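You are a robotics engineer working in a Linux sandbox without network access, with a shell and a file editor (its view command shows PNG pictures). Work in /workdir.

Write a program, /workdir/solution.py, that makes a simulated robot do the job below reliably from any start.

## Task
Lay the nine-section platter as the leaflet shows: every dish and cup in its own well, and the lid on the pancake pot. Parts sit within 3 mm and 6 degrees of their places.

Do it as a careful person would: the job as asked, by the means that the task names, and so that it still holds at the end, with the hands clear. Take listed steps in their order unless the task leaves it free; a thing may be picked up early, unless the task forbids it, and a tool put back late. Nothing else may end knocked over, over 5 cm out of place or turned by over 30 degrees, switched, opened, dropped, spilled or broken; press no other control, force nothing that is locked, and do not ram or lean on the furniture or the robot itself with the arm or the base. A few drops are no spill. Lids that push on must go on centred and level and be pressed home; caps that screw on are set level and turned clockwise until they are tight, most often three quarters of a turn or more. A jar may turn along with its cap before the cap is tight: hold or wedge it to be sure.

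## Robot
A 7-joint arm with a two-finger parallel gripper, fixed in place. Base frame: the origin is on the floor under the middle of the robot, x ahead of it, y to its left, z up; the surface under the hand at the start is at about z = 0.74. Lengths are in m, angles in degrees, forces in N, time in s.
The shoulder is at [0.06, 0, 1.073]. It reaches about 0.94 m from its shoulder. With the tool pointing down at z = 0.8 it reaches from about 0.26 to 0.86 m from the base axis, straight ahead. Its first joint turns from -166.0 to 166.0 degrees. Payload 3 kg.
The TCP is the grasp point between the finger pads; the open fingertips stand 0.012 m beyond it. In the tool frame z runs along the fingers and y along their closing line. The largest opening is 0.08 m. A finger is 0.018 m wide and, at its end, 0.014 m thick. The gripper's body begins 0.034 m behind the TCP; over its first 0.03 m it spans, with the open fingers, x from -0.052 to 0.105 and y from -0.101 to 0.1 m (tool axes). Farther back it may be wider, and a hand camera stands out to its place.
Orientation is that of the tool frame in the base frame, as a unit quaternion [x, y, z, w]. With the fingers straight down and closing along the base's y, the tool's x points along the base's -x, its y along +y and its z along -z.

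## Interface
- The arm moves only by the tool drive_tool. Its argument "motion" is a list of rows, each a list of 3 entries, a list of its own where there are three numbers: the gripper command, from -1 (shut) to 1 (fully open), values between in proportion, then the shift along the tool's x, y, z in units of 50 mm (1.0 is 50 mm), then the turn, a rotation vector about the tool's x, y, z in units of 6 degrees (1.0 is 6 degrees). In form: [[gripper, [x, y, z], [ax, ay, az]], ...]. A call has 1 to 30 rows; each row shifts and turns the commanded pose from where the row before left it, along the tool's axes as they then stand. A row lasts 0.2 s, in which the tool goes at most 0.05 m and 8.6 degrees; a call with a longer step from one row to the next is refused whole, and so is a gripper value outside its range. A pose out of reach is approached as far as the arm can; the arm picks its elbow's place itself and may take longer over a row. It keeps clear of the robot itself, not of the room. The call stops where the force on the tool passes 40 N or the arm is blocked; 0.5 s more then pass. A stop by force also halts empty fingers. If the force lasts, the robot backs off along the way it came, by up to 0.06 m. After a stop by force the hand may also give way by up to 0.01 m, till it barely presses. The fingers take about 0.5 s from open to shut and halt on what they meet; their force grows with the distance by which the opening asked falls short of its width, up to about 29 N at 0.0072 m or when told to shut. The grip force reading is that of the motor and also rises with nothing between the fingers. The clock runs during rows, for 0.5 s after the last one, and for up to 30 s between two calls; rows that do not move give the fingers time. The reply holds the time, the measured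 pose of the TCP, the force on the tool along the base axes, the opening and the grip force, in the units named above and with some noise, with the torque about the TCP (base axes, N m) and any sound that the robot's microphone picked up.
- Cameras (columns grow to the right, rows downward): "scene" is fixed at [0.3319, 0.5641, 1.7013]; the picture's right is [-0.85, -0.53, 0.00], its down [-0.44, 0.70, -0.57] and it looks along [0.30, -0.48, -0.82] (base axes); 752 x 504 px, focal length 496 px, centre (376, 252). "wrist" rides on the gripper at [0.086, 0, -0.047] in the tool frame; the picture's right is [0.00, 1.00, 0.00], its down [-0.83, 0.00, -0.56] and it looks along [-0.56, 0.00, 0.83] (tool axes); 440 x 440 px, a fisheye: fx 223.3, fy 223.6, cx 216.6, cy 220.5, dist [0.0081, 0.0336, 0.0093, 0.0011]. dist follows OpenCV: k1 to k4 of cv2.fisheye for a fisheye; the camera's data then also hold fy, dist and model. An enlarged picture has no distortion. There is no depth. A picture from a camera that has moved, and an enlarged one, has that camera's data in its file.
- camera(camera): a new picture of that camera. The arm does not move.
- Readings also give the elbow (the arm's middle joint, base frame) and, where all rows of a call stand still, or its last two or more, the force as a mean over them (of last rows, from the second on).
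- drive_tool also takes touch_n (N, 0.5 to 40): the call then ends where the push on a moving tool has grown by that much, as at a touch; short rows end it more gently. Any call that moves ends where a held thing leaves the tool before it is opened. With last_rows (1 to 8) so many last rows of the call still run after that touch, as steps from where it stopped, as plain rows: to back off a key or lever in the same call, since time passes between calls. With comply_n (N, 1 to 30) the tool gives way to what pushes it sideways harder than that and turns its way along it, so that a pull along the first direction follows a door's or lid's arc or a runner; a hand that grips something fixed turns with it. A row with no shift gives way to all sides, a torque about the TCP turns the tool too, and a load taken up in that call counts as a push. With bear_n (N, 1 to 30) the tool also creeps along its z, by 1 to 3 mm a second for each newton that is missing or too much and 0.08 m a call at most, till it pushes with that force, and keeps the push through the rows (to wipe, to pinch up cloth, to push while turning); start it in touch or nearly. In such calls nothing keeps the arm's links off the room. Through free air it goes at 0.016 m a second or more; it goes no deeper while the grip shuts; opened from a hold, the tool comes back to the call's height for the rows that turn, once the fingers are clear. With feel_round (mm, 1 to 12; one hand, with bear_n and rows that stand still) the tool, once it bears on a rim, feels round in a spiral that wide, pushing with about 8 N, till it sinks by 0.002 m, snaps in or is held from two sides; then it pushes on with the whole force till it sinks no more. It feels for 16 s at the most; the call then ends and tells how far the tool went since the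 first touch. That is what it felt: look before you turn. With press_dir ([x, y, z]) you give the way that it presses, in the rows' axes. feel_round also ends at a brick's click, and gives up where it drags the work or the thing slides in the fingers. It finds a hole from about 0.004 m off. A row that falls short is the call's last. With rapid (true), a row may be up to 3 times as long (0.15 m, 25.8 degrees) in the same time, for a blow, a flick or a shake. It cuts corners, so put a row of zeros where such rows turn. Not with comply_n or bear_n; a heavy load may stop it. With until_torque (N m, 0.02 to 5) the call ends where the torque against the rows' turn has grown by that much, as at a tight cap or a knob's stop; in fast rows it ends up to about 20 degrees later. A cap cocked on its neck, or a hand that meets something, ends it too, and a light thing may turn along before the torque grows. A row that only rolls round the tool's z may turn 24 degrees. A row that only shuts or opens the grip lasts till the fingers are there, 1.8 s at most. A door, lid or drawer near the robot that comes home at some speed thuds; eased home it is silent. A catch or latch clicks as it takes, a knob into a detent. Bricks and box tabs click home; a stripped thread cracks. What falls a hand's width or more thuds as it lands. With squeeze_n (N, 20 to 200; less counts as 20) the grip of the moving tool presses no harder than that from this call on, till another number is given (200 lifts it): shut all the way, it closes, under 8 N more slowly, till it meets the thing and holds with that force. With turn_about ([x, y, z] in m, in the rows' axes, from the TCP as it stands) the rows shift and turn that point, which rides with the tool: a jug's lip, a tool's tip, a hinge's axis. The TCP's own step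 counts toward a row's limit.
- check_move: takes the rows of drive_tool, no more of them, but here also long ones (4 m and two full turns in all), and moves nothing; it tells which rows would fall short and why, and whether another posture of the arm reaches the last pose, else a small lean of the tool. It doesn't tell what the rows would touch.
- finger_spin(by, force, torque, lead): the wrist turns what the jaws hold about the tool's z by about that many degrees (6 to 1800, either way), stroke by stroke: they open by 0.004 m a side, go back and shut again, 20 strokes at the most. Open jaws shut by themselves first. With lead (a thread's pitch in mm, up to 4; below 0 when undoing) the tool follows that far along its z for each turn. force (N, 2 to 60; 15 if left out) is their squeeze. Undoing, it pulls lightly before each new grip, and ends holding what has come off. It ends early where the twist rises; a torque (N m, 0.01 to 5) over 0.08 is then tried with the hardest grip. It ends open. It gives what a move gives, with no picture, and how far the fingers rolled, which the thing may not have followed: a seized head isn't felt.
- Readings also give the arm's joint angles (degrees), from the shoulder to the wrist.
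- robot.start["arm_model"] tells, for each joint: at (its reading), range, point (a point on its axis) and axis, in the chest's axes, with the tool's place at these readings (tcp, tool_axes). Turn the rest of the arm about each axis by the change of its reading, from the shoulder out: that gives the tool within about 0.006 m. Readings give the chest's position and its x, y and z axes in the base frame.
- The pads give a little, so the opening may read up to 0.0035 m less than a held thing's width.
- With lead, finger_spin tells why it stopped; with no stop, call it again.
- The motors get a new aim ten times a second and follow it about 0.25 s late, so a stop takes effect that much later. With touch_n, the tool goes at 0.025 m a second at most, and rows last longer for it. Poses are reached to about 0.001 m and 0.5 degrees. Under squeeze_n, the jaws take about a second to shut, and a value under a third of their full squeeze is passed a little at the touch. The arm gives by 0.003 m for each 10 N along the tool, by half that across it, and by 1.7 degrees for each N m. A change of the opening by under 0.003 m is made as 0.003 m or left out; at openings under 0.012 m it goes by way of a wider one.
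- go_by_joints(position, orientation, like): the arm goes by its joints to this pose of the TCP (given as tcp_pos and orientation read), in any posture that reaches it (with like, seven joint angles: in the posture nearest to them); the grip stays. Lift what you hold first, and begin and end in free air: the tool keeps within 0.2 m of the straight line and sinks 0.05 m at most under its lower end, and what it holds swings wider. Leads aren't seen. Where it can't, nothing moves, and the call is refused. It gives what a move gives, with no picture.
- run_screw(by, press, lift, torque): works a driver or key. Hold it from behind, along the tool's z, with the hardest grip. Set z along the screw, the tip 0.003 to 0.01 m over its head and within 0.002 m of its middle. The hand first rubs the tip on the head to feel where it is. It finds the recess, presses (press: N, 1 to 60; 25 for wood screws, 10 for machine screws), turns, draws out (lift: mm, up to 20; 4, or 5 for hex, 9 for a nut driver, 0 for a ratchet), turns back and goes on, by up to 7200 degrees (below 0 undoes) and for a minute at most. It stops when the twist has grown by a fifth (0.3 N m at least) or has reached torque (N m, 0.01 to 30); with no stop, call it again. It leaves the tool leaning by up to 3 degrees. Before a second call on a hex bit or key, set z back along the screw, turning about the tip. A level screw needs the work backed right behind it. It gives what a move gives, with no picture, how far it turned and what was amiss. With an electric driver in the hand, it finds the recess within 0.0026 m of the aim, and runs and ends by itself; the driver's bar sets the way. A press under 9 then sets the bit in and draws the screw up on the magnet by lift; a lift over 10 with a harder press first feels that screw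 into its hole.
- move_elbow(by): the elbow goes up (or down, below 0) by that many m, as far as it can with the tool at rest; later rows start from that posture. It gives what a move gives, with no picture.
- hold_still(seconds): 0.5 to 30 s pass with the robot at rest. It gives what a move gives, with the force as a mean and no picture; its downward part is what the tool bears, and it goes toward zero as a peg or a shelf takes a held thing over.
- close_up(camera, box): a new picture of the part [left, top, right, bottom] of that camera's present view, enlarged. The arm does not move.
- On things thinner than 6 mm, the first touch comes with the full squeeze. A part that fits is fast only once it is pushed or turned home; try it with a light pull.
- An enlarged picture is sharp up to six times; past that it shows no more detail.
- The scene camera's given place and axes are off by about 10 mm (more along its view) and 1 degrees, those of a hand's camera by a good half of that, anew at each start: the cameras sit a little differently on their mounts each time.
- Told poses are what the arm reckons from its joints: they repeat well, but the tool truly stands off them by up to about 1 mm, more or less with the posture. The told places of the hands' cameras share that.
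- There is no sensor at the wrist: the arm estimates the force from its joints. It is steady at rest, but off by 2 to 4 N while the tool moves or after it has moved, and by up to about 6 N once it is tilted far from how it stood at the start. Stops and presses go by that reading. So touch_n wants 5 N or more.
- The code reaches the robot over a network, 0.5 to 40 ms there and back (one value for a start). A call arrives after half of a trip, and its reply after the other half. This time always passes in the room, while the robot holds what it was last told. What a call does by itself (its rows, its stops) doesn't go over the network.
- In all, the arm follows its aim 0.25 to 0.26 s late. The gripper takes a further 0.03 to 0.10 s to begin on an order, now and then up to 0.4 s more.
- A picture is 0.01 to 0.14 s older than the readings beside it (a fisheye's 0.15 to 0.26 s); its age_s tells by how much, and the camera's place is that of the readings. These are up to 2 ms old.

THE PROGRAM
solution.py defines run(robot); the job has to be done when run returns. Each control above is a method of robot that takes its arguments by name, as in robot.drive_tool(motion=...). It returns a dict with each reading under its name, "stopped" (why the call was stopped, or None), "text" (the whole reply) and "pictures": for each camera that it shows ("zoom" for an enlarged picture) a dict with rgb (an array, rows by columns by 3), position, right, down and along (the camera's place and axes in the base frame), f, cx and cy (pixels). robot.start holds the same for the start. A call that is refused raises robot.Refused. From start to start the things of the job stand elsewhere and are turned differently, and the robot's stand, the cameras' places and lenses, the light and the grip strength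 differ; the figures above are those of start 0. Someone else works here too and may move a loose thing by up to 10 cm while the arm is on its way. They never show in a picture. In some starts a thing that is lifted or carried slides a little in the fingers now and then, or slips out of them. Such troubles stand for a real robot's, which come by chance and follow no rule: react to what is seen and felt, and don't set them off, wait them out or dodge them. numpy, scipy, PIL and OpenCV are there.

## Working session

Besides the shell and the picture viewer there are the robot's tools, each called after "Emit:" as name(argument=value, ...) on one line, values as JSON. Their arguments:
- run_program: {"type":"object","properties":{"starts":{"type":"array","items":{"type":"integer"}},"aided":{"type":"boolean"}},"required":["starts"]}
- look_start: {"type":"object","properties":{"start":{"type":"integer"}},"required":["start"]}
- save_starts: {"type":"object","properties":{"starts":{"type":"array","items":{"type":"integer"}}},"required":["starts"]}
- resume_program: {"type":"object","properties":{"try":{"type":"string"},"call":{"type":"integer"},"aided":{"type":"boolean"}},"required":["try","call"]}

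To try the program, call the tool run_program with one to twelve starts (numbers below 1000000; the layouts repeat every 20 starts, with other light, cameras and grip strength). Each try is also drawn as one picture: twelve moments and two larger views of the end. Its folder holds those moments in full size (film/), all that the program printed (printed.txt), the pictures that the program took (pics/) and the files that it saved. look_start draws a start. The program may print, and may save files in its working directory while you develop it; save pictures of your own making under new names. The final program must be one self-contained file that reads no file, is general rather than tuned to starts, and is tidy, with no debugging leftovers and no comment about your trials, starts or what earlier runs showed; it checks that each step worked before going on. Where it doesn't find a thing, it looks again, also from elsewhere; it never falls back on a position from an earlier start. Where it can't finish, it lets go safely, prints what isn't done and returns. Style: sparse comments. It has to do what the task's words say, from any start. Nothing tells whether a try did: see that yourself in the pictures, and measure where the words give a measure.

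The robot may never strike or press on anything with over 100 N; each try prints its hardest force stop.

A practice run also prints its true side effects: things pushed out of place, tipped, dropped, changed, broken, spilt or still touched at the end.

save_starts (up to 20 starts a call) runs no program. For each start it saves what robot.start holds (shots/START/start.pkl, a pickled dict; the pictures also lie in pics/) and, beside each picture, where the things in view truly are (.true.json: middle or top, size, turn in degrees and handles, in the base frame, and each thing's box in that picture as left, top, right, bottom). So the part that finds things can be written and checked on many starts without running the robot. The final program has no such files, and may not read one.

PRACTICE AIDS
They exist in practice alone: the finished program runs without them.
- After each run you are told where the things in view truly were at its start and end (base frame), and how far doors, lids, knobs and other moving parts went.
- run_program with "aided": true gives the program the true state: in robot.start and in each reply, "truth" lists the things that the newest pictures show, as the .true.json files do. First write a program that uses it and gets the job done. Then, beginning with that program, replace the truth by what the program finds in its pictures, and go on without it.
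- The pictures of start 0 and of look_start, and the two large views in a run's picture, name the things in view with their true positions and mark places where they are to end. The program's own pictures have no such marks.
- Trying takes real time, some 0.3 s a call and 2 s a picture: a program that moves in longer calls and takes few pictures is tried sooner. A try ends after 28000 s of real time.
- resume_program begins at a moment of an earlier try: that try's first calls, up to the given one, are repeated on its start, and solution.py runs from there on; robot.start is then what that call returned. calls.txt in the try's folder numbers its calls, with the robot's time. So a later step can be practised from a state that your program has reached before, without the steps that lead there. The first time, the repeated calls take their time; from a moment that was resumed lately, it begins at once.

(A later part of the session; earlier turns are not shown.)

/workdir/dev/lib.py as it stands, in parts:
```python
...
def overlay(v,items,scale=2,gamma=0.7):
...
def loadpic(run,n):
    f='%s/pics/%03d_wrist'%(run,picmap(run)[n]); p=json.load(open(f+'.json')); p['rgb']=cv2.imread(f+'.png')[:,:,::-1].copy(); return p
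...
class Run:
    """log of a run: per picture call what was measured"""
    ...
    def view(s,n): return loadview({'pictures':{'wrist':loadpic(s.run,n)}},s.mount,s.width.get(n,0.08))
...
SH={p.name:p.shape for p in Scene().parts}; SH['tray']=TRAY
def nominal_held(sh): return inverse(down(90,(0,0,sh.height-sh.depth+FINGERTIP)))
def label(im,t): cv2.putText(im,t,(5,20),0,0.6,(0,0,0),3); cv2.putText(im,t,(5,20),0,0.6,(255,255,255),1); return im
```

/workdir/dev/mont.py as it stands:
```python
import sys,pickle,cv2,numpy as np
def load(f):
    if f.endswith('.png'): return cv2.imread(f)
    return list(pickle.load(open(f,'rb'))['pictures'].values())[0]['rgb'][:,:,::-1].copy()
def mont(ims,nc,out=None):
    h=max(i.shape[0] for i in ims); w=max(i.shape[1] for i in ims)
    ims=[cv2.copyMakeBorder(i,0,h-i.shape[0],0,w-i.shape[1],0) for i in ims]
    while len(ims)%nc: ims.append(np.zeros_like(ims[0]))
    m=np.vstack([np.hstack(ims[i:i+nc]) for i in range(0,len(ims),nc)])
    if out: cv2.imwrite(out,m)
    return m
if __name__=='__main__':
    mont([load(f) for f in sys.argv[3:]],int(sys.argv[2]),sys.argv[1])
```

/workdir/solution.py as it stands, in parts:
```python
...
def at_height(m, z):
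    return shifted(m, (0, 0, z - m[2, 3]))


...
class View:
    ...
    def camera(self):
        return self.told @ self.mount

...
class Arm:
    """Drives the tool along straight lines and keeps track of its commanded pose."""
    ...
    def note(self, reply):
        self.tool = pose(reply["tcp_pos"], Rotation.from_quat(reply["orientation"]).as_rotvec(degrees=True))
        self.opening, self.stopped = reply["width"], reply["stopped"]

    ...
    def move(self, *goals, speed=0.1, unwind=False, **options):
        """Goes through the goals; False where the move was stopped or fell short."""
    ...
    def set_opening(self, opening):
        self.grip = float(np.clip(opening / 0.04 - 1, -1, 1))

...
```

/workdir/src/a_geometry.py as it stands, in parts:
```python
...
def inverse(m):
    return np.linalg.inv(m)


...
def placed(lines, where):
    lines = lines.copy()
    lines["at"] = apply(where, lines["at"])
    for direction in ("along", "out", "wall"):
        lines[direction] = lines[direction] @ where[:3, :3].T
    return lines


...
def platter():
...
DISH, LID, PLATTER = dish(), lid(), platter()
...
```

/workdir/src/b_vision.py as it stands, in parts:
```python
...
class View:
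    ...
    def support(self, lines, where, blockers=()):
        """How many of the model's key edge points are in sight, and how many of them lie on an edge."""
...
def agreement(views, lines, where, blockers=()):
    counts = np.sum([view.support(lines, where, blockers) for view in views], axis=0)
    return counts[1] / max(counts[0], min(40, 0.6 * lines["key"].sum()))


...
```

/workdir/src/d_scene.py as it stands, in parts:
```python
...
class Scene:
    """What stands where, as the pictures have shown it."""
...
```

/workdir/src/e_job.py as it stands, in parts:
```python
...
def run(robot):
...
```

```bash
cd /workdir && cat > dev/v.py <<'EOF'
# v.py run n... : montage of pictures
from lib import *
ims=[]; run=None
for a in sys.argv[1:]:
    if not a.isdigit(): run='runs/'+a; continue
    im=loadpic(run,int(a))['rgb'][:,:,::-1]; ims.append(label(cv2.resize(im,None,fx=1.4,fy=1.4,interpolation=cv2.INTER_CUBIC),run[5:]+' '+a))
while len(ims)%3: ims.append(ims[0]*0)
cv2.imwrite('dev/o.png',np.vstack([np.hstack(ims[i:i+3]) for i in range(0,len(ims),3)]))
EOF
python3 dev/v.py 010_start5 214 216 218 010_start10 88 90 95
```

```text
(no output)
```

View /workdir/dev/o.png

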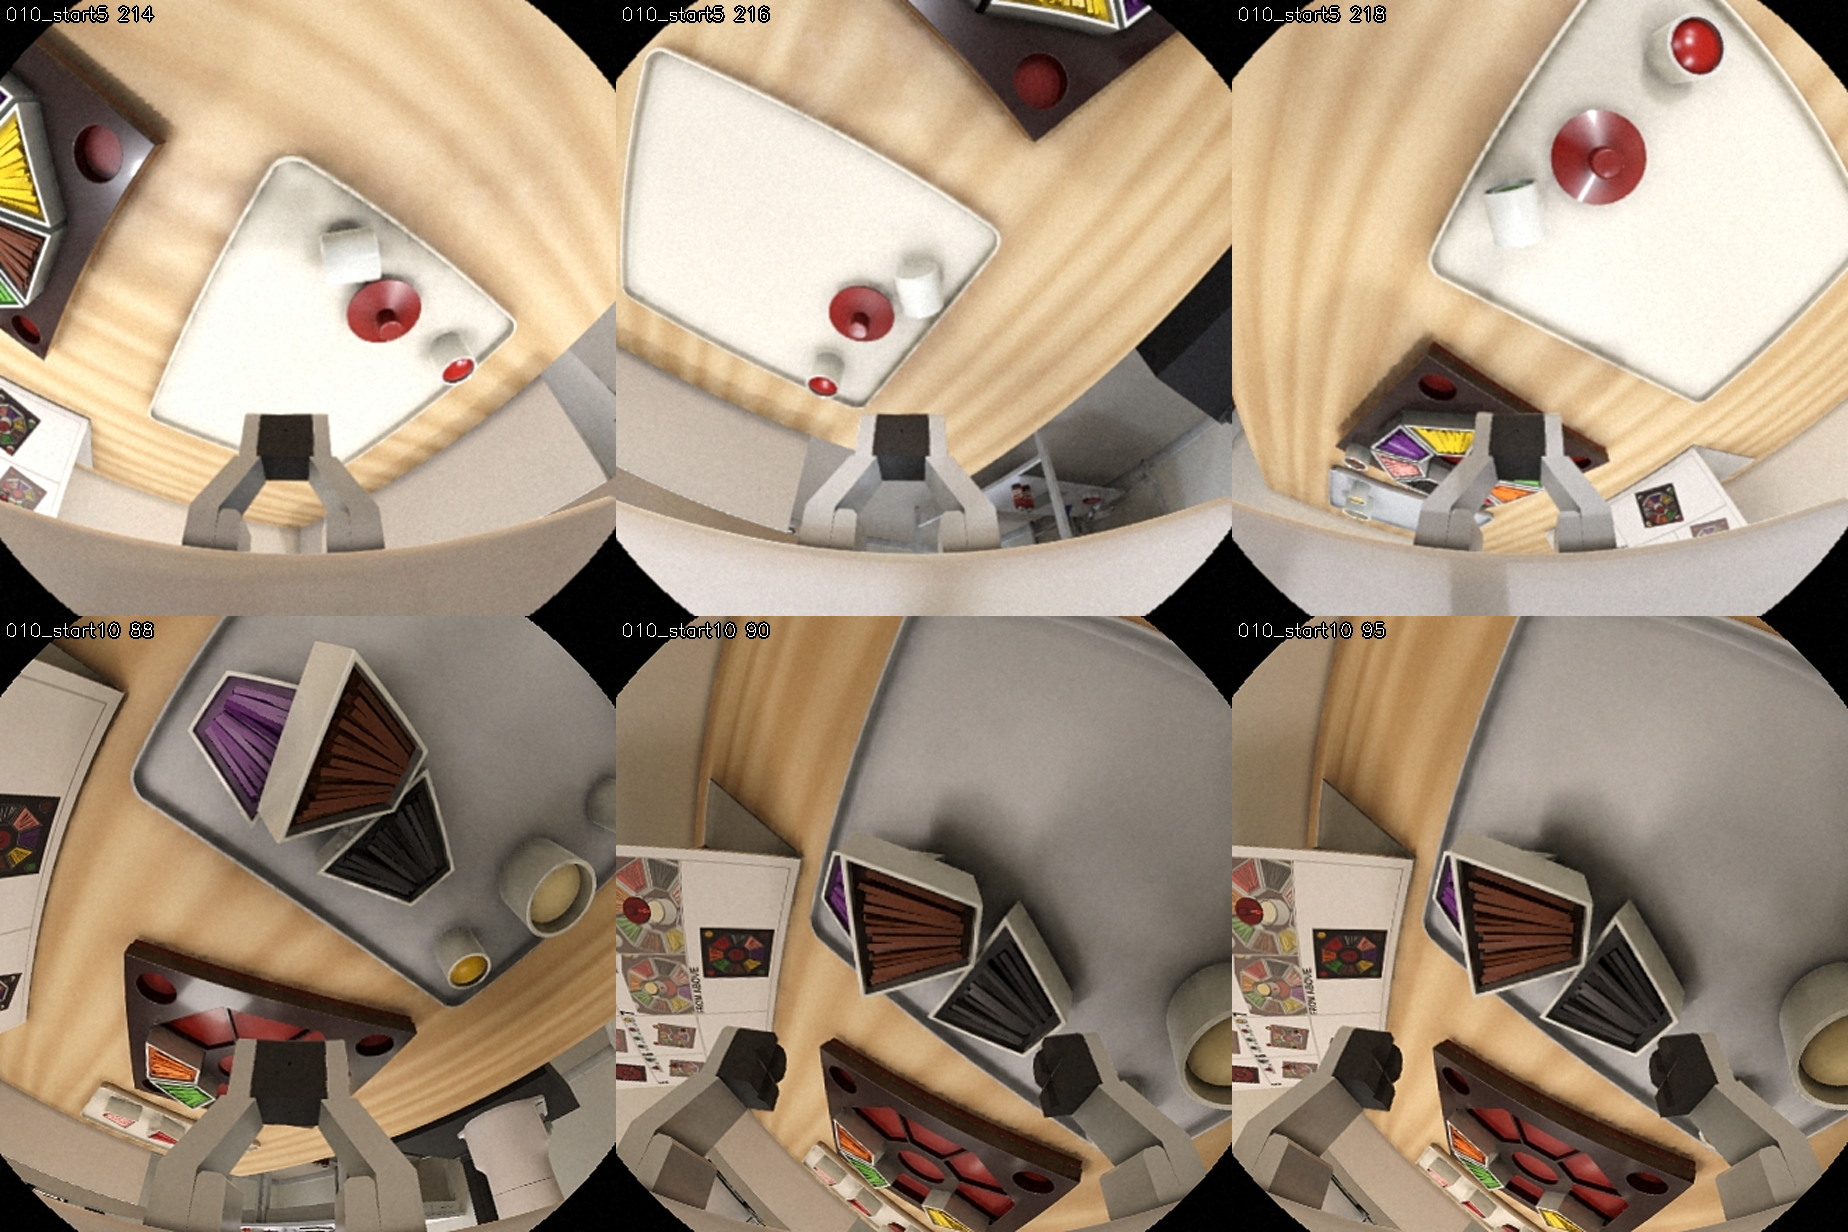

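```bash
cd /workdir && sed -n '205,213p' runs/010_start5/calls.txt | cut -c1-200; cat > dev/x4.py <<'EOF'
def run(robot):
    arm=Arm(robot); arm.grip=0.3
    def tr(tag):
        r=robot.camera(camera='wrist'); t=[t for t in r['truth'] if t['name']=='pesto cup']
        print(tag,[(x['centre'],x['tilt'],x['yaw']) for x in t])
    arm.set_opening(0.034-SHORT)
    r=robot.drive_tool(motion=[[arm.grip,[0,0,0],[0,0,0]]]*2); arm.note(r); print(r['width'],r['grasp_force'])
    arm.move(at_height(arm.aim,0.825)); print(arm.stopped,arm.opening)
    tr('a'); robot.hold_still(seconds=1); tr('b'); robot.hold_still(seconds=2); tr('c'); robot.hold_still(seconds=5); tr('d')
EOF
(cat src/[a-c]_*.py; echo "SHORT=0.004"; cat dev/x4.py) > solution.py
```

```text
205 355.8 s camera
206 358.9 s drive_tool
207 358.9 s camera
208 360.7 s drive_tool
209 363.8 s drive_tool
210 365.3 s drive_tool
211 366.7 s drive_tool
212 368.5 s drive_tool
213 369.6 s drive_tool
```

Emit:
resume_program(try="010_start5", call=209, aided=true)

```text
start 5: the program ran to its end; ended at 376 s after 9 calls; force stops 0; side effects: none; picture: runs/011_start5/film.png
truly, at the start (base frame, m): lacquer platter middle [0.595, -0.041, 0.751], turned -105.0 degrees; carrot dish middle [0.703, -0.431, 0.759], turned -90.0 degrees; cucumber dish middle [0.79, 0.35, 0.759], turned -92.0 degrees; beef dish middle [0.795, -0.431, 0.759], turned -90.0 degrees; egg yolk dish middle [0.698, 0.354, 0.759], turned 88.0 degrees; cabbage dish middle [0.795, -0.321, 0.759], turned 90.0 degrees; shrimp dish middle [0.786, 0.24, 0.759], turned 88.0 degrees; mushroom dish middle [0.703, -0.321, 0.759], turned -90.0 degrees; pepper dish middle [0.694, 0.244, 0.759], turned -92.0 degrees; mustard cup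 middle [0.598, -0.296, 0.761], turned 0.0 degrees; chilli paste cup middle [0.594, 0.383, 0.761], turned -2.0 degrees; pesto cup middle [0.588, 0.223, 0.761], turned -2.0 degrees; bean paste cup middle [0.598, -0.456, 0.761], turned 0.0 degrees; pancake pot middle [0.598, -0.376, 0.764], turned 0.0 degrees; pancake pot lid middle [0.591, 0.303, 0.759], turned -2.0 degrees; grey topping tray middle [0.693, -0.376, 0.747], turned -90.0 degrees
truly, at the end (base frame, m): lacquer platter middle [0.595, -0.041, 0.751], turned -105.0 degrees; carrot dish middle [0.667, -0.062, 0.765], turned -106.0 degrees; cucumber dish middle [0.659, -0.005, 0.765], turned -61.0 degrees; beef dish middle [0.614, 0.03, 0.765], turned -16.0 degrees; egg yolk dish middle [0.557, 0.023, 0.765], turned 29.0 degrees; mushroom dish middle [0.575, -0.113, 0.765], turned 165.0 degrees; pepper dish middle [0.632, -0.106, 0.765], turned -150.0 degrees; chilli paste cup middle [0.544, 0.385, 0.761], turned -2.0 degrees; pesto cup middle [0.538, 0.225, 0.761], turned -3.0 degrees; pancake pot lid middle [0.541, 0.305, 0.759], turned -2.0 degrees; cream topping tray middle [0.635, 0.301, 0.747], turned -92.0 degrees
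0.0331 10.6
stopped in row 6: the held thing left the tool; the commanded pose is now the measured one 0.0304
a [([0.538, 0.225, 0.761], 0, -3.0)]
b [([0.538, 0.225, 0.761], 0, -3.0)]
c [([0.538, 0.225, 0.761], 0, -3.0)]
d [([0.538, 0.225, 0.761], 0, -3.0)]
```

```bash
cd /workdir && cat > dev/t15.py <<'EOF'
from lib import *
ims=[]
for a in sys.argv[1:]:
    if not a.isdigit(): R=Run('runs/'+a); continue
    n=int(a); v=R.view(n); P=[q for m in range(n,0,-1) for q in R.ev.get(m,[]) if q[0]=='platter'][0][2]
    sc=Scene(); sc.platter.where=P; laid=[]
    for p in sc.parts:
        p.where=p.target
        if p.name in R.laid[n]:
            p.where=[q for m in range(n,0,-1) for q in R.ev.get(m,[]) if q[0]=='measure' and q[1]==p.name][0][2]; laid.append(p)
    lines=np.concatenate([PLATTER.edges,*[placed(p.shape.rim[::2],inverse(P)@p.where) for p in laid]])
    B=[p.solid for p in laid]+([(SH[R.load[n]].body,v.tool@nominal_held(SH[R.load[n]]))] if R.load[n] else [])
    ims.append(label(overlay(v,[(lines,P,B)],scale=1.5),'%d n%d a%.2f'%(n,v.support(lines,P,B)[0],agreement([v],lines,P,B))))
cv2.imwrite('dev/o.png',np.hstack(ims))
EOF
python3 dev/t15.py 010_start2 188 191 010_start3 190; grep -h "platter" runs/010_start[1237]/log.txt runs/009*/log.txt | awk '{print $4}' | sort | uniq -c
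```

```text
      1 False
    259 TrueTraceback (most recent call last):
  File "/workdir/dev/t15.py", line 5, in <module>
    n=int(a); v=R.view(n); P=[q for m in range(n,0,-1) for q in R.ev.get(m,[]) if q[0]=='platter'][0][2]
                ~~~~~~^^^
  File "/workdir/dev/lib.py", line 59, in view
    def view(s,n): return loadview({'pictures':{'wrist':loadpic(s.run,n)}},s.mount,s.width.get(n,0.08))
                                                        ~~~~~~~^^^^^^^^^
  File "/workdir/dev/lib.py", line 32, in loadpic
    f='%s/pics/%03d_wrist'%(run,picmap(run)[n]); p=json.load(open(f+'.json')); p['rgb']=cv2.imread(f+'.png')[:,:,::-1].copy(); return p
                                ~~~~~~~~~~~^^^
KeyError: 190
```

View /workdir/dev/o.png

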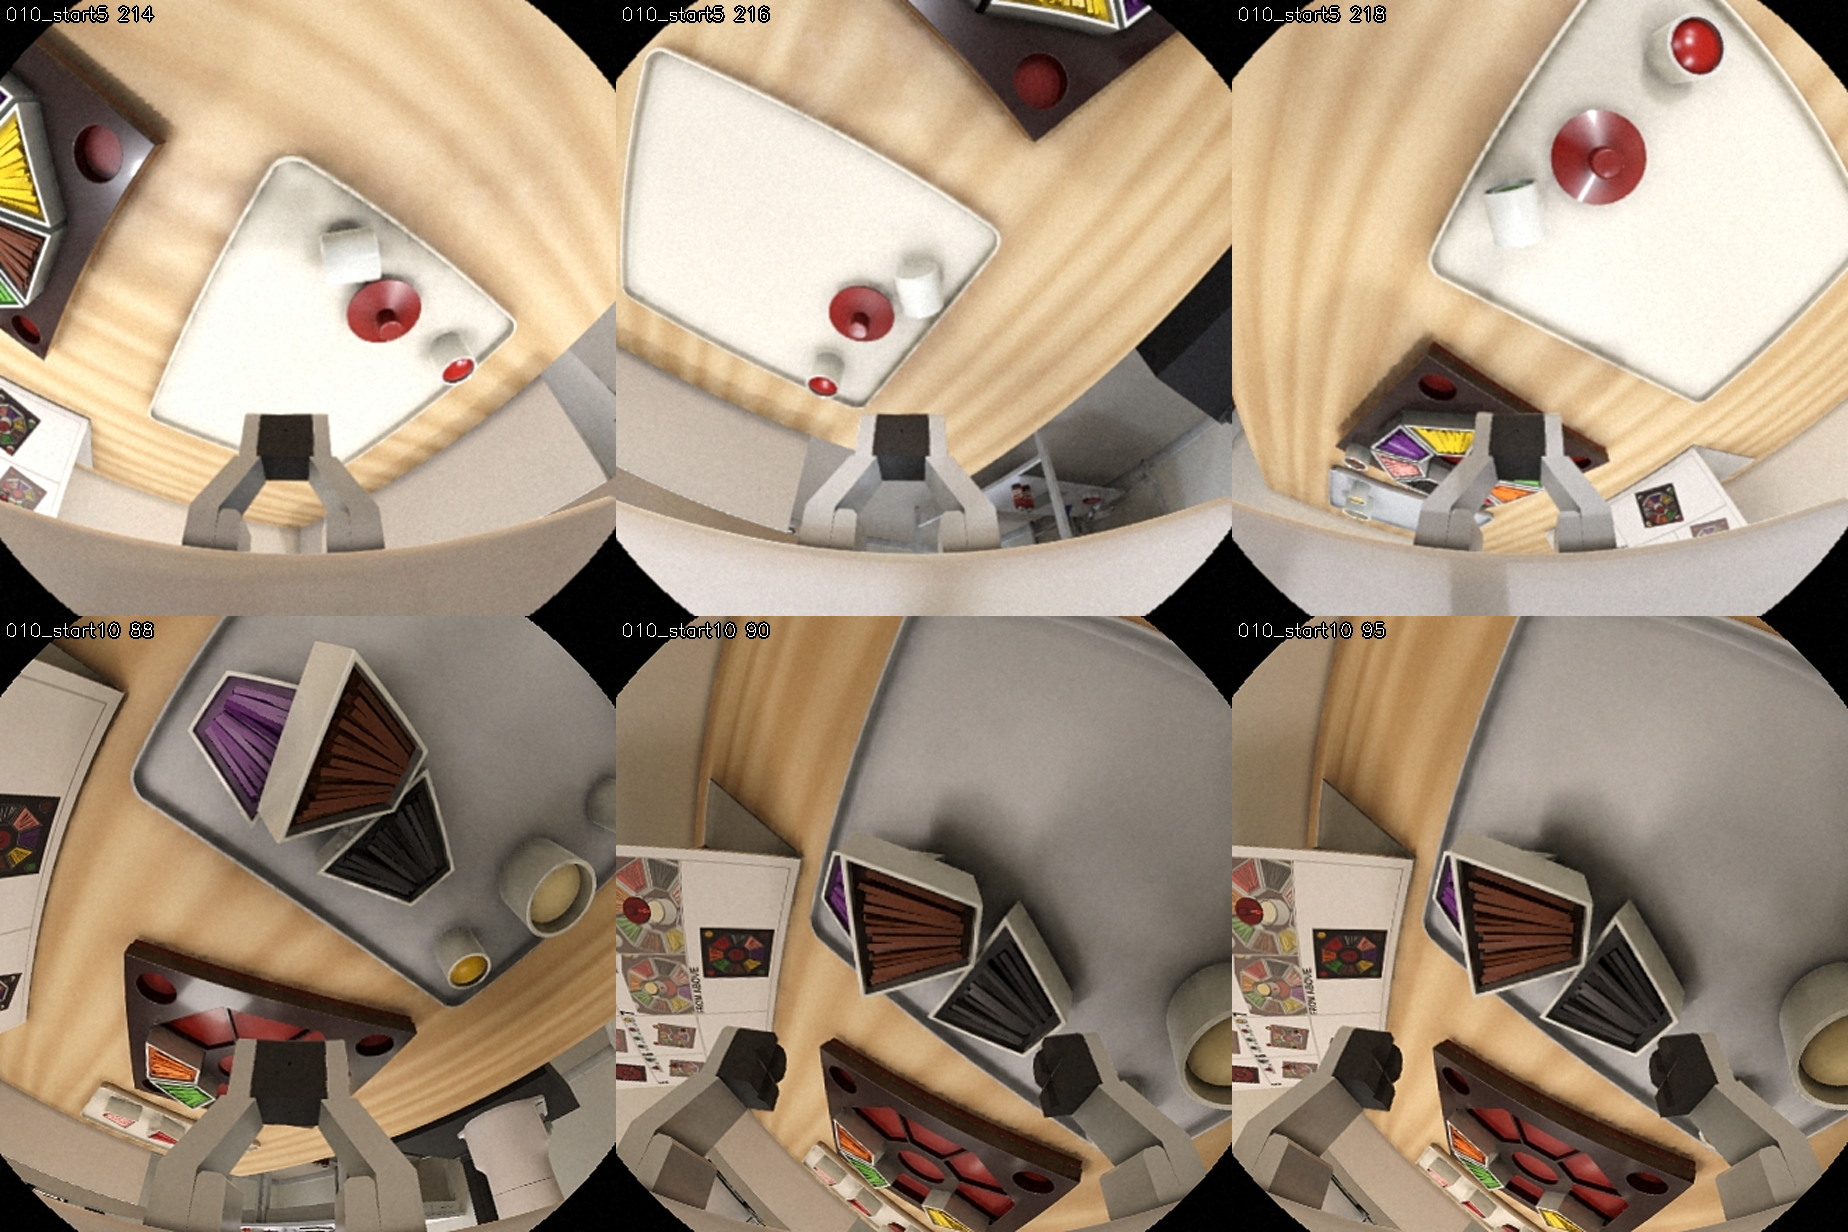

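```bash
cd /workdir && rm dev/o.png; python3 dev/t15.py 010_start2 188 191
```

```text
(no output)
```

View /workdir/dev/o.png

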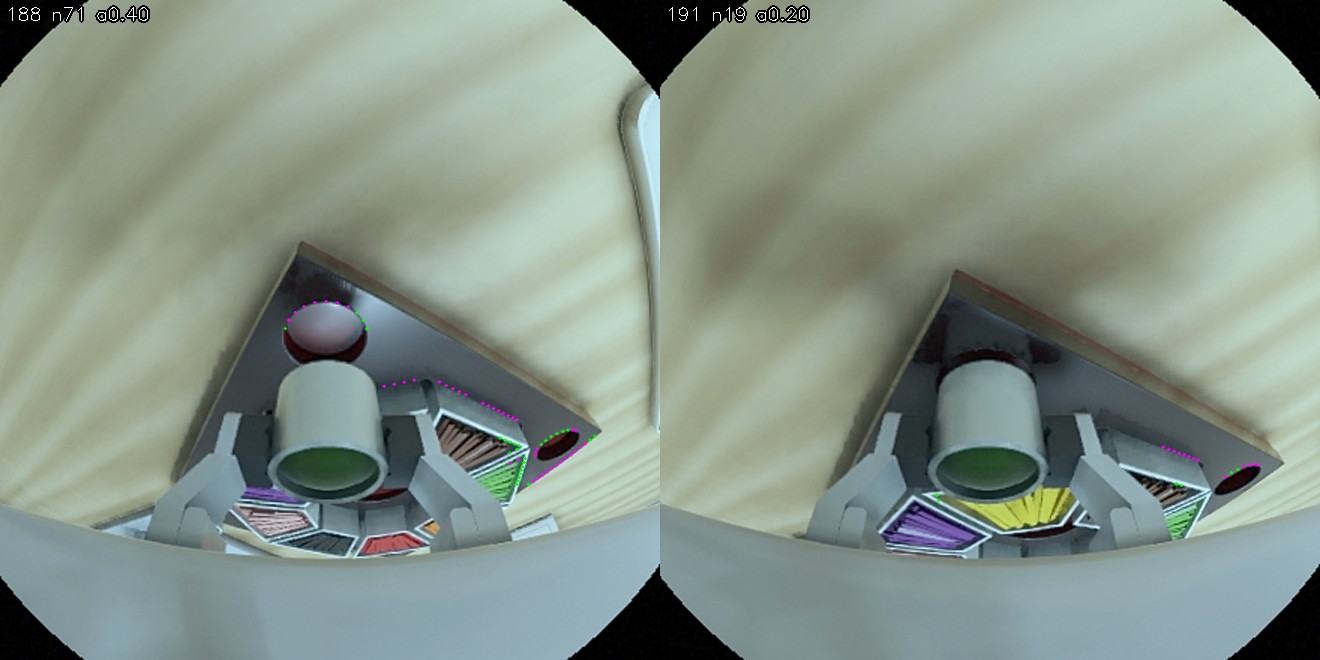

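```bash
cd /workdir && ls && cat mk.sh && cat src/a_geometry.py src/b_vision.py
```

```text
dev
mk.sh
pics
runs
shots
solution.py
src
start0
tools_mont.py
#!/bin/bash
cd /workdir
if [ "$1" = final ]; then cat src/[a-y]_*.py > solution.py; else cat src/[a-y]_*.py dev/hook.py > solution.py; fi
python3 -c "import ast;ast.parse(open('solution.py').read())" && wc solution.py
"""Lays the nine-section platter: eight dishes, four cups, the pancake pot and its lid."""
import itertools

import cv2
import numpy as np
from scipy.ndimage import gaussian_filter1d
from scipy.spatial.transform import Rotation

TABLE = 0.74
TRAY_FLOOR = TABLE + 0.004
WELL_FLOOR, LID_SEAT = 0.010, 0.033
DISH_RING, CUP_RING = 0.0747, 0.1402
CAMERA_OFFSET = 0.086
UP = np.array([0.0, 0.0, 1.0])


# Poses are 4 x 4 matrices; angles are in degrees.

def pose(at=(0, 0, 0), turn=(0, 0, 0)):
    m = np.eye(4)
    m[:3, :3] = Rotation.from_rotvec(turn, degrees=True).as_matrix()
    m[:3, 3] = at
    return m


def flat(x, y, z, yaw=0.0):
    return pose((x, y, z), (0, 0, yaw))


def inverse(m):
    return np.linalg.inv(m)


def apply(m, points):
    return np.asarray(points) @ m[:3, :3].T + m[:3, 3]


def turn_of(m):
    return Rotation.from_matrix(m[:3, :3]).as_rotvec(degrees=True)


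def yaw_of(m):
    return np.degrees(np.arctan2(m[1, 0], m[0, 0]))


def tilt_of(m):
    return np.degrees(np.arccos(np.clip(m[2, 2], -1, 1)))


def shifted(m, by):
    return pose(by) @ m


def at_height(m, z):
    return shifted(m, (0, 0, z - m[2, 3]))


def levelled(m, z=None):
    return flat(m[0, 3], m[1, 3], m[2, 3] if z is None else z, yaw_of(m))


def apart(a, b):
    return np.linalg.norm(a[:2, 3] - b[:2, 3])


def wrap(angle, period=360.0):
    return (angle + period / 2) % period - period / 2


def heading(angle):
    return np.array([np.cos(np.radians(angle)), np.sin(np.radians(angle)), 0.0])


def polygon(apothem, sides, centre=(0, 0)):
    angles = (np.arange(sides) + 0.5) * 2 * np.pi / sides
    return np.c_[np.cos(angles), np.sin(angles)] * apothem / np.cos(np.pi / sides) + centre


def rectangle(x, y):
    return np.array([(x, y), (-x, y), (-x, -y), (x, -y)])


def trapezoid(half_depth, half_width):
    flare = half_depth * np.tan(np.pi / 8)
    return np.array([(half_depth, -half_width - flare), (half_depth, half_width + flare),
                     (-half_depth, half_width - flare), (-half_depth, flare - half_width)])


class Prism:
    """A convex outline drawn up from one height to another."""

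    def __init__(self, outline, low, high):
        sides = np.roll(outline, -1, 0) - outline
        out = np.c_[sides[:, 1], -sides[:, 0]] / np.linalg.norm(sides, axis=1)[:, None]
        self.outline = outline
        self.normals = np.vstack([np.c_[out, np.zeros(len(out))], UP, -UP])
        self.offsets = np.r_[(out * outline).sum(1), high, -low]
        self.corners = np.vstack([np.c_[outline, np.full(len(outline), z)] for z in (low, high)])

    def distance(self, where, points):
        return (apply(inverse(where), points) @ self.normals.T - self.offsets).max(-1)

    def hides(self, where, eye, points, margin):
        local = inverse(where)
        eye = apply(local, eye)
        slope = (apply(local, points) - eye) @ self.normals.T
        with np.errstate(divide="ignore", invalid="ignore"):
            t = (self.offsets + margin - self.normals @ eye) / slope
        return np.where(slope < 0, t, 0).max(1).clip(0) < np.where(slope >= 0, t, 1).min(1).clip(None, 1)


def gap(first, second):
    """The room between two placed prisms."""
    return max((apply(inverse(here) @ there, other.corners) @ body.normals.T - body.offsets).min(0).max()
               for (body, here), (other, there) in ((first, second), (second, first)))


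# An edge is sought in one colour channel, as a rise (+1) or a fall (-1) going outward; 0 is any change.
WHITE, WARM, RED = range(3)
ALWAYS, WALL_HIDDEN, WALL_SEEN = range(3)
EDGE = np.dtype([("at", float, 3), ("along", float, 3), ("out", float, 3), ("wall", float, 3),
                 ("channel", int), ("sign", int), ("when", int), ("key", bool)])


def edges(outline, z, channel, sign, spacing, when=ALWAYS, hollow=False, key=False, ends=0.002):
    parts = []
    for a, b in zip(outline, np.roll(outline, -1, 0)):
        length = np.linalg.norm(b - a)
        count = max(1, round((length - 2 * ends) / spacing))
        steps = ends + (np.arange(count) + 0.5) / count * (length - 2 * ends)
        part = np.zeros(count, EDGE)
        part["along"] = np.r_[b - a, 0] / length
        part["at"] = np.r_[a, z] + steps[:, None] * part["along"]
        part["out"] = np.cross(part["along"], UP)
        part["wall"] = -part["out"] if hollow else part["out"]
        part["channel"], part["sign"], part["when"], part["key"] = channel, sign, when, key
        parts.append(part)
    return np.concatenate(parts)


def circle(radius, z, channel, sign, count=48, centre=(0, 0), **options):
    return edges(polygon(radius, count, centre), z, channel, sign, 1.0, ends=0.0, **options)


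def upright(at, out, low, high, wall=None):
    heights = np.arange(low, high, 0.002)
    line = np.zeros(len(heights), EDGE)
    line["at"], line["along"], line["out"] = np.r_[at[:2], 0] + heights[:, None] * UP, UP, out
    if wall is not None:
        line["wall"], line["when"] = wall, WALL_SEEN
    return line


def placed(lines, where):
    lines = lines.copy()
    lines["at"] = apply(where, lines["at"])
    for direction in ("along", "out", "wall"):
        lines[direction] = lines[direction] @ where[:3, :3].T
    return lines


def patch(outline, z, scales=(0.25, 0.45, 0.65)):
    points = edges(outline, z, WHITE, 0, 0.006, ends=0.0)["at"]
    return np.vstack([points * (s, s, 1) for s in scales])


class Shape:
    """A thing's model, with the origin in the middle of its foot."""

    def __init__(self, outline, height, period, standing, held=None, width=0.0, depth=0.0, filling=None):
        self.body = Prism(outline, 0.0, height)
        self.radius = np.linalg.norm(outline, axis=1).max()
        self.height, self.period = height, period
        self.edges = np.concatenate(standing)
        self.rim = self.edges[self.edges["key"]]
        self.held_edges = np.concatenate(held or standing)
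        self.held_edges["key"] = True
        self.width, self.depth, self.filling = width, depth, filling


def dish():
    outside, inside = trapezoid(0.02755, 0.0281), trapezoid(0.02505, 0.0255)
    mouth = edges(inside, 0.0304, WHITE, 1, 0.0025, key=True)
    corners = [upright((x, y), (np.sign(x), 0, 0), 0.005, 0.029, heading(112.5 * np.sign(y))) for x, y in outside]
    return Shape(outside, 0.030, 360, [mouth, edges(outside, 0.030, WHITE, -1, 0.0025)],
                 [mouth, edges(outside, 0.030, WHITE, 0, 0.0025, WALL_HIDDEN),
                  edges(outside, 0.0027, WHITE, 0, 0.0025, WALL_SEEN), *corners], 0.055, 0.0145, patch(inside, 0.027))


def vessel(outer, inner, height, level, depth):
    mouth = circle(inner, height - 0.0003, WHITE, 1, key=True)
    tangents = [heading(-90 + side * np.degrees(np.arccos(outer / CAMERA_OFFSET))) for side in (-1, 1)]
    flanks = [upright(outer * out, out, 0.004, height - 0.003) for out in tangents]
    return Shape(polygon(outer, 16), height, 0, [mouth, circle(outer, height - 0.0005, WHITE, -1)],
                 [mouth, circle(outer - 0.0003, height + 0.0001, WHITE, 0, when=WALL_HIDDEN),
                  circle(outer, 0.0022, WHITE, 0, when=WALL_SEEN), *flanks],
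                 2 * outer, depth, patch(polygon(inner, 16), level))


def lid():
    upper = circle(0.029, 0.0105, RED, -1, 64, when=WALL_HIDDEN, key=True)
    lower = circle(0.029, 0.0071, RED, -1, 64, when=WALL_SEEN, key=True)
    brim = circle(0.0288, 0.0100, RED, -1, 64)
    return Shape(polygon(0.029, 16), 0.031, 0, [upper, lower],
                 [brim[brim["at"][:, 1] < 0], circle(0.029, 0.0071, WHITE, 0, 64, when=WALL_SEEN),
                  circle(0.0084, 0.0307, RED, -1, 32, when=WALL_HIDDEN)],
                 0.0175, 0.014, patch(polygon(0.029, 16), 0.012, (0.55, 0.7, 0.85)))


def platter():
    seen = dict(when=WALL_HIDDEN, key=True)
    return Shape(rectangle(0.128, 0.128), 0.023, 90, [
        edges(rectangle(0.128, 0.128), 0.0225, WARM, 1, 0.005, ends=0.004, **seen),
        edges(polygon(0.1040, 8), 0.0225, WARM, -1, 0.005, hollow=True, ends=0.005, **seen),
        edges(polygon(0.0457, 8), 0.0167, WARM, 1, 0.005, ends=0.004, **seen),
        circle(0.0303, 0.0167, WARM, -1, 32, hollow=True, **seen),
        *[circle(0.0182, 0.0225, WARM, -1, 24, CUP_RING * heading(a)[:2], hollow=True, **seen)
          for a in (45, 135, 225, 315)]])


DISH, LID, PLATTER = dish(), lid(), platter()
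CUP = vessel(0.0170, 0.0147, 0.034, 0.031, 0.018)
POT = vessel(0.0290, 0.0257, 0.040, 0.032, 0.013)
TRAY = Shape(rectangle(0.155, 0.125), 0.014, 180,
             [edges(rectangle(0.155, 0.125), 0.013, WARM, 1, 0.006, key=True, ends=0.025)])


HAND = Prism(rectangle(0.033, 0.102), -0.12, -0.033)
FINGER = Prism(rectangle(0.010, 0.015), -0.034, 0.012)


class View:
    """A wrist picture, with the hand's pose and opening as they were read beside it."""

    def __init__(self, picture, tool, opening, mount):
        self.lens, self.tool, self.mount = picture, tool, mount
        self.told = np.eye(4)
        axes = np.c_[picture["right"], picture["down"], picture["along"]]
        self.told[:3, :3], self.told[:3, 3] = Rotation.from_matrix(axes).as_matrix(), picture["position"]
        self.rgb = picture["rgb"].astype(np.float32)
        r, g, b = cv2.split(self.rgb)
        self.channels = cv2.merge([self.rgb.min(2), r - b, r - 1.3 * g, self.rgb.mean(2)])
        self.hand = [(HAND, tool)] + [(FINGER, tool @ pose((0, s * (opening / 2 + 0.016), 0))) for s in (-1, 1)]

    @property
    def camera(self):
        return self.told @ self.mount

    def project(self, points, camera=None):
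        local = apply(inverse(self.camera if camera is None else camera), points)
        radius = np.hypot(local[..., 0], local[..., 1]) + 1e-12
        angle = np.arctan2(radius, local[..., 2])
        lens = self.lens
        if "dist" in lens:
            scale = angle * np.polyval([*lens["dist"][::-1], 1.0], angle ** 2) / radius
        else:
            scale = 1 / np.maximum(local[..., 2], 1e-6)
        return local[..., :2] * scale[..., None] * (lens["f"], lens.get("fy", lens["f"])) \
            + (lens["cx"] - 0.5, lens["cy"] - 0.5)

    def inside(self, pixels):
        height, width = self.rgb.shape[:2]
        off = np.abs(pixels - (width / 2, height / 2))
        inside = (off < (width / 2 - 5, height / 2 - 5)).all(-1)
        return inside & (np.linalg.norm(off, axis=-1) < 0.53 * width) if "dist" in self.lens else inside

    def sees(self, points, blockers=()):
        seen = self.inside(self.project(points))
        eye = self.camera[:3, 3]
        for body, where in self.hand:
            seen &= ~body.hides(where, eye, points, 0.0)
        for body, where in blockers:
            below = points[:, 2] < apply(where, body.corners)[:, 2].max() - 0.0015
            seen &= ~(below & body.hides(where, eye, points, 0.002))
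        return seen

    def sample(self, image, pixels):
        pixels = np.clip(pixels, -10, 2000).astype(np.float32)
        return cv2.remap(image, pixels[..., 0], pixels[..., 1], cv2.INTER_LINEAR, borderMode=cv2.BORDER_REPLICATE)

    def visible_edges(self, lines, where, blockers):
        points = apply(where, lines["at"])
        sight = self.camera[:3, 3] - points
        facing = (lines["wall"] @ where[:3, :3].T * sight).sum(1) > 0
        shown = (lines["when"] == ALWAYS) | ((lines["when"] == WALL_SEEN) == facing)
        return lines[shown & self.sees(points, blockers)]

    def trace(self, lines, where, reach):
        """Looks across each model edge for the picture's edge: its pixel, normal, offset and weight."""
        pixels = self.project(apply(where, lines["at"]))
        along = self.project(apply(where, lines["at"] + 1e-4 * lines["along"])) - pixels
        along /= np.linalg.norm(along, axis=1)[:, None] + 1e-12
        normal = along[:, ::-1] * (-1, 1)
        outward = self.project(apply(where, lines["at"] + 1e-4 * lines["out"])) - pixels
        normal *= np.where((normal * outward).sum(1) < 0, -1, 1)[:, None]
        steps = np.arange(-reach - 2.5, reach + 2.6, 0.5)
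        across = pixels[:, None] + normal[:, None] * steps[:, None]
        profile = sum(self.sample(self.channels, across + k * along[:, None]) for k in (-1.5, 0, 1.5)) / 3
        rows = np.arange(len(lines))
        slope = 2 * gaussian_filter1d(profile[rows, :, lines["channel"]], 1.4, axis=1, order=1)
        slope = np.where(lines["sign"][:, None] == 0, np.abs(slope), slope * lines["sign"][:, None])
        peaks = (slope[:, 1:-1] >= slope[:, :-2]) & (slope[:, 1:-1] > slope[:, 2:]) & (np.abs(steps[1:-1]) <= reach)
        merit = np.where(peaks, slope[:, 1:-1] * np.exp(-0.5 * (steps[1:-1] / reach) ** 2), 0)
        best = merit.argmax(1) + 1
        before, peak, after = (slope[rows, best + k] for k in (-1, 0, 1))
        offset = steps[best] + np.clip(0.25 * (before - after) / np.minimum(before - 2 * peak + after, -1e-6), -.5, .5)
        contrast = np.where(merit.max(1) > 0, peak, 0) / (profile[rows, best, 3] + 40)
        weight = np.where(contrast > 0.012, contrast ** 2 / (contrast ** 2 + 0.04 ** 2), 0)
        return pixels + normal * offset[:, None], normal, offset, weight

    def support(self, lines, where, blockers=()):
        """How many of the model's key edge points are in sight, and how many of them lie on an edge."""
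        lines = self.visible_edges(lines[lines["key"]], where, blockers)
        if not len(lines):
            return 0, 0.0
        _, _, offset, weight = self.trace(lines, where, 2.5)
        return len(lines), float((np.minimum(1.0, 2 * weight) * np.exp(-(offset / 1.2) ** 4)).sum())


def agreement(views, lines, where, blockers=()):
    counts = np.sum([view.support(lines, where, blockers) for view in views], axis=0)
    return counts[1] / max(counts[0], min(40, 0.6 * lines["key"].sum()))


def fit(views, lines, guess, freedom, reaches, blockers=(), pivot=np.eye(4), mount_freedom=None):
    """Moves a model onto the pictures' edges.

    freedom holds the expected shifts and turns along the axes of guess @ pivot. With mount_freedom
    the camera's mount is fitted too, and changed in place.
    """
    spread = np.r_[freedom, [] if mount_freedom is None else mount_freedom]
    x = np.zeros(len(spread))
    mount = views[0].mount.copy()

    def model(x):
        x = x * spread
        where = guess @ pivot @ pose(x[:3], x[3:6]) @ inverse(pivot)
        return where, mount @ pose(x[6:9], x[9:]) if len(x) > 6 else mount

    for reach in reaches:
        where = model(x)[0]
        found = []
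        for view in views:
            seen = view.visible_edges(lines, where, blockers)
            if len(seen):
                found.append((view, seen["at"], *view.trace(seen, where, reach)))
        if not found:
            break

        def misfit(x):
            where, mount = model(x)
            return np.concatenate([((view.project(apply(where, at), view.told @ mount) - pixel) * normal).sum(1)
                                   for view, at, pixel, normal, _, _ in found])

        error = misfit(x)
        weight = np.concatenate([f[-1] for f in found])
        slopes = np.stack([(misfit(x + 1e-3 * e) - error) / 1e-3 for e in np.eye(len(x))], 1)
        step = np.zeros(len(x))
        for scale in (1.0, 0.6, 0.35, 0.25, 0.25, 0.25):
            w = weight / (1 + ((error + slopes @ step) / (scale * reach)) ** 2)
            step = -np.linalg.solve(slopes.T @ (slopes * w[:, None]) + np.eye(len(x)), slopes.T @ (w * error) + x)
        x = x + step
        if mount_freedom is not None:
            views[0].mount[:] = model(x)[1]
    return model(x)[0]


def candidates(view, shape, foot_z, centre, radius, yaws=None, count=4):
    """The best places for a level shape within radius of centre, from a map of the picture seen from above."""
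    lines = shape.rim
    top = lines["at"][:, 2].max()
    cell = 0.003 if shape.radius > 0.1 else 0.0015
    half = int(shape.radius / cell) + 2
    steps = np.arange(-int(radius / cell) - half, int(radius / cell) + half + 1) * cell
    ground = np.stack(np.broadcast_arrays(centre[0] + steps[None], centre[1] + steps[:, None], foot_z + top), -1)
    pixels = view.project(ground)
    image = cv2.GaussianBlur(view.sample(view.channels, pixels), (0, 0), 0.9)
    gx, gy = (cv2.Sobel(image[..., lines["channel"][0]], cv2.CV_32F, *d, scale=1 / 8) for d in ((1, 0), (0, 1)))
    scale = view.inside(pixels) / (np.hypot(gx, gy) + 0.025 * (image[..., 3] + 40))
    gx, gy = (gx * scale).astype(np.float32), (gy * scale).astype(np.float32)
    if shape.period == 0:
        yaws = [0.0]
    elif yaws is None:
        yaws = np.arange(0, shape.period, 1.5 if shape.radius > 0.1 else 5.0)
    best, best_yaw = np.full(gx.shape, -1.0), np.zeros(gx.shape)
    for yaw in yaws:
        turn = flat(0, 0, 0, yaw)
        columns, rows = np.round(apply(turn, lines["at"])[:, :2] / cell + half).astype(int).T
        kernel = np.zeros((2 * half + 1, 2 * half + 1, 2), np.float32)
        np.add.at(kernel, (rows, columns), apply(turn, lines["out"])[:, :2] * lines["sign"][:, None] / len(lines))
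        score = cv2.filter2D(gx, -1, kernel[..., 0].copy()) + cv2.filter2D(gy, -1, kernel[..., 1].copy())
        best_yaw[score > best] = yaw
        best = np.maximum(best, score)
    best[np.hypot(steps[None], steps[:, None]) > radius] = -1
    places = []
    for _ in range(count):
        row, column = np.unravel_index(best.argmax(), best.shape)
        if best[row, column] < 0.2:
            break
        places.append((float(best[row, column]), flat(*ground[row, column, :2], foot_z, best_yaw[row, column])))
        best[np.hypot(steps[None] - steps[column], steps[:, None] - steps[row]) < 0.4 * shape.radius] = -1
    return places


def colour(view, shape, where, blockers=()):
    """The filling's colour as a share of the white rim's; the lid has none and goes by its own green."""
    medians = []
    for points in (shape.filling, shape.rim["at"] + 0.0012 * shape.rim["out"]):
        points = apply(where, points)
        points = points[view.sees(points, blockers)]
        if len(points) < 8:
            return None
        medians.append(np.median(view.sample(view.rgb, view.project(points)[None])[0], axis=0))
    return medians[0] / (1 + (medians[0][1] if shape is LID else medians[1]))


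def unlikeness(first, second):
    """How far two colours differ, with little weight on brightness."""
    change = np.log(np.add(first, 0.3) / np.add(second, 0.3))
    return np.linalg.norm(change - 0.65 * change.mean())
```

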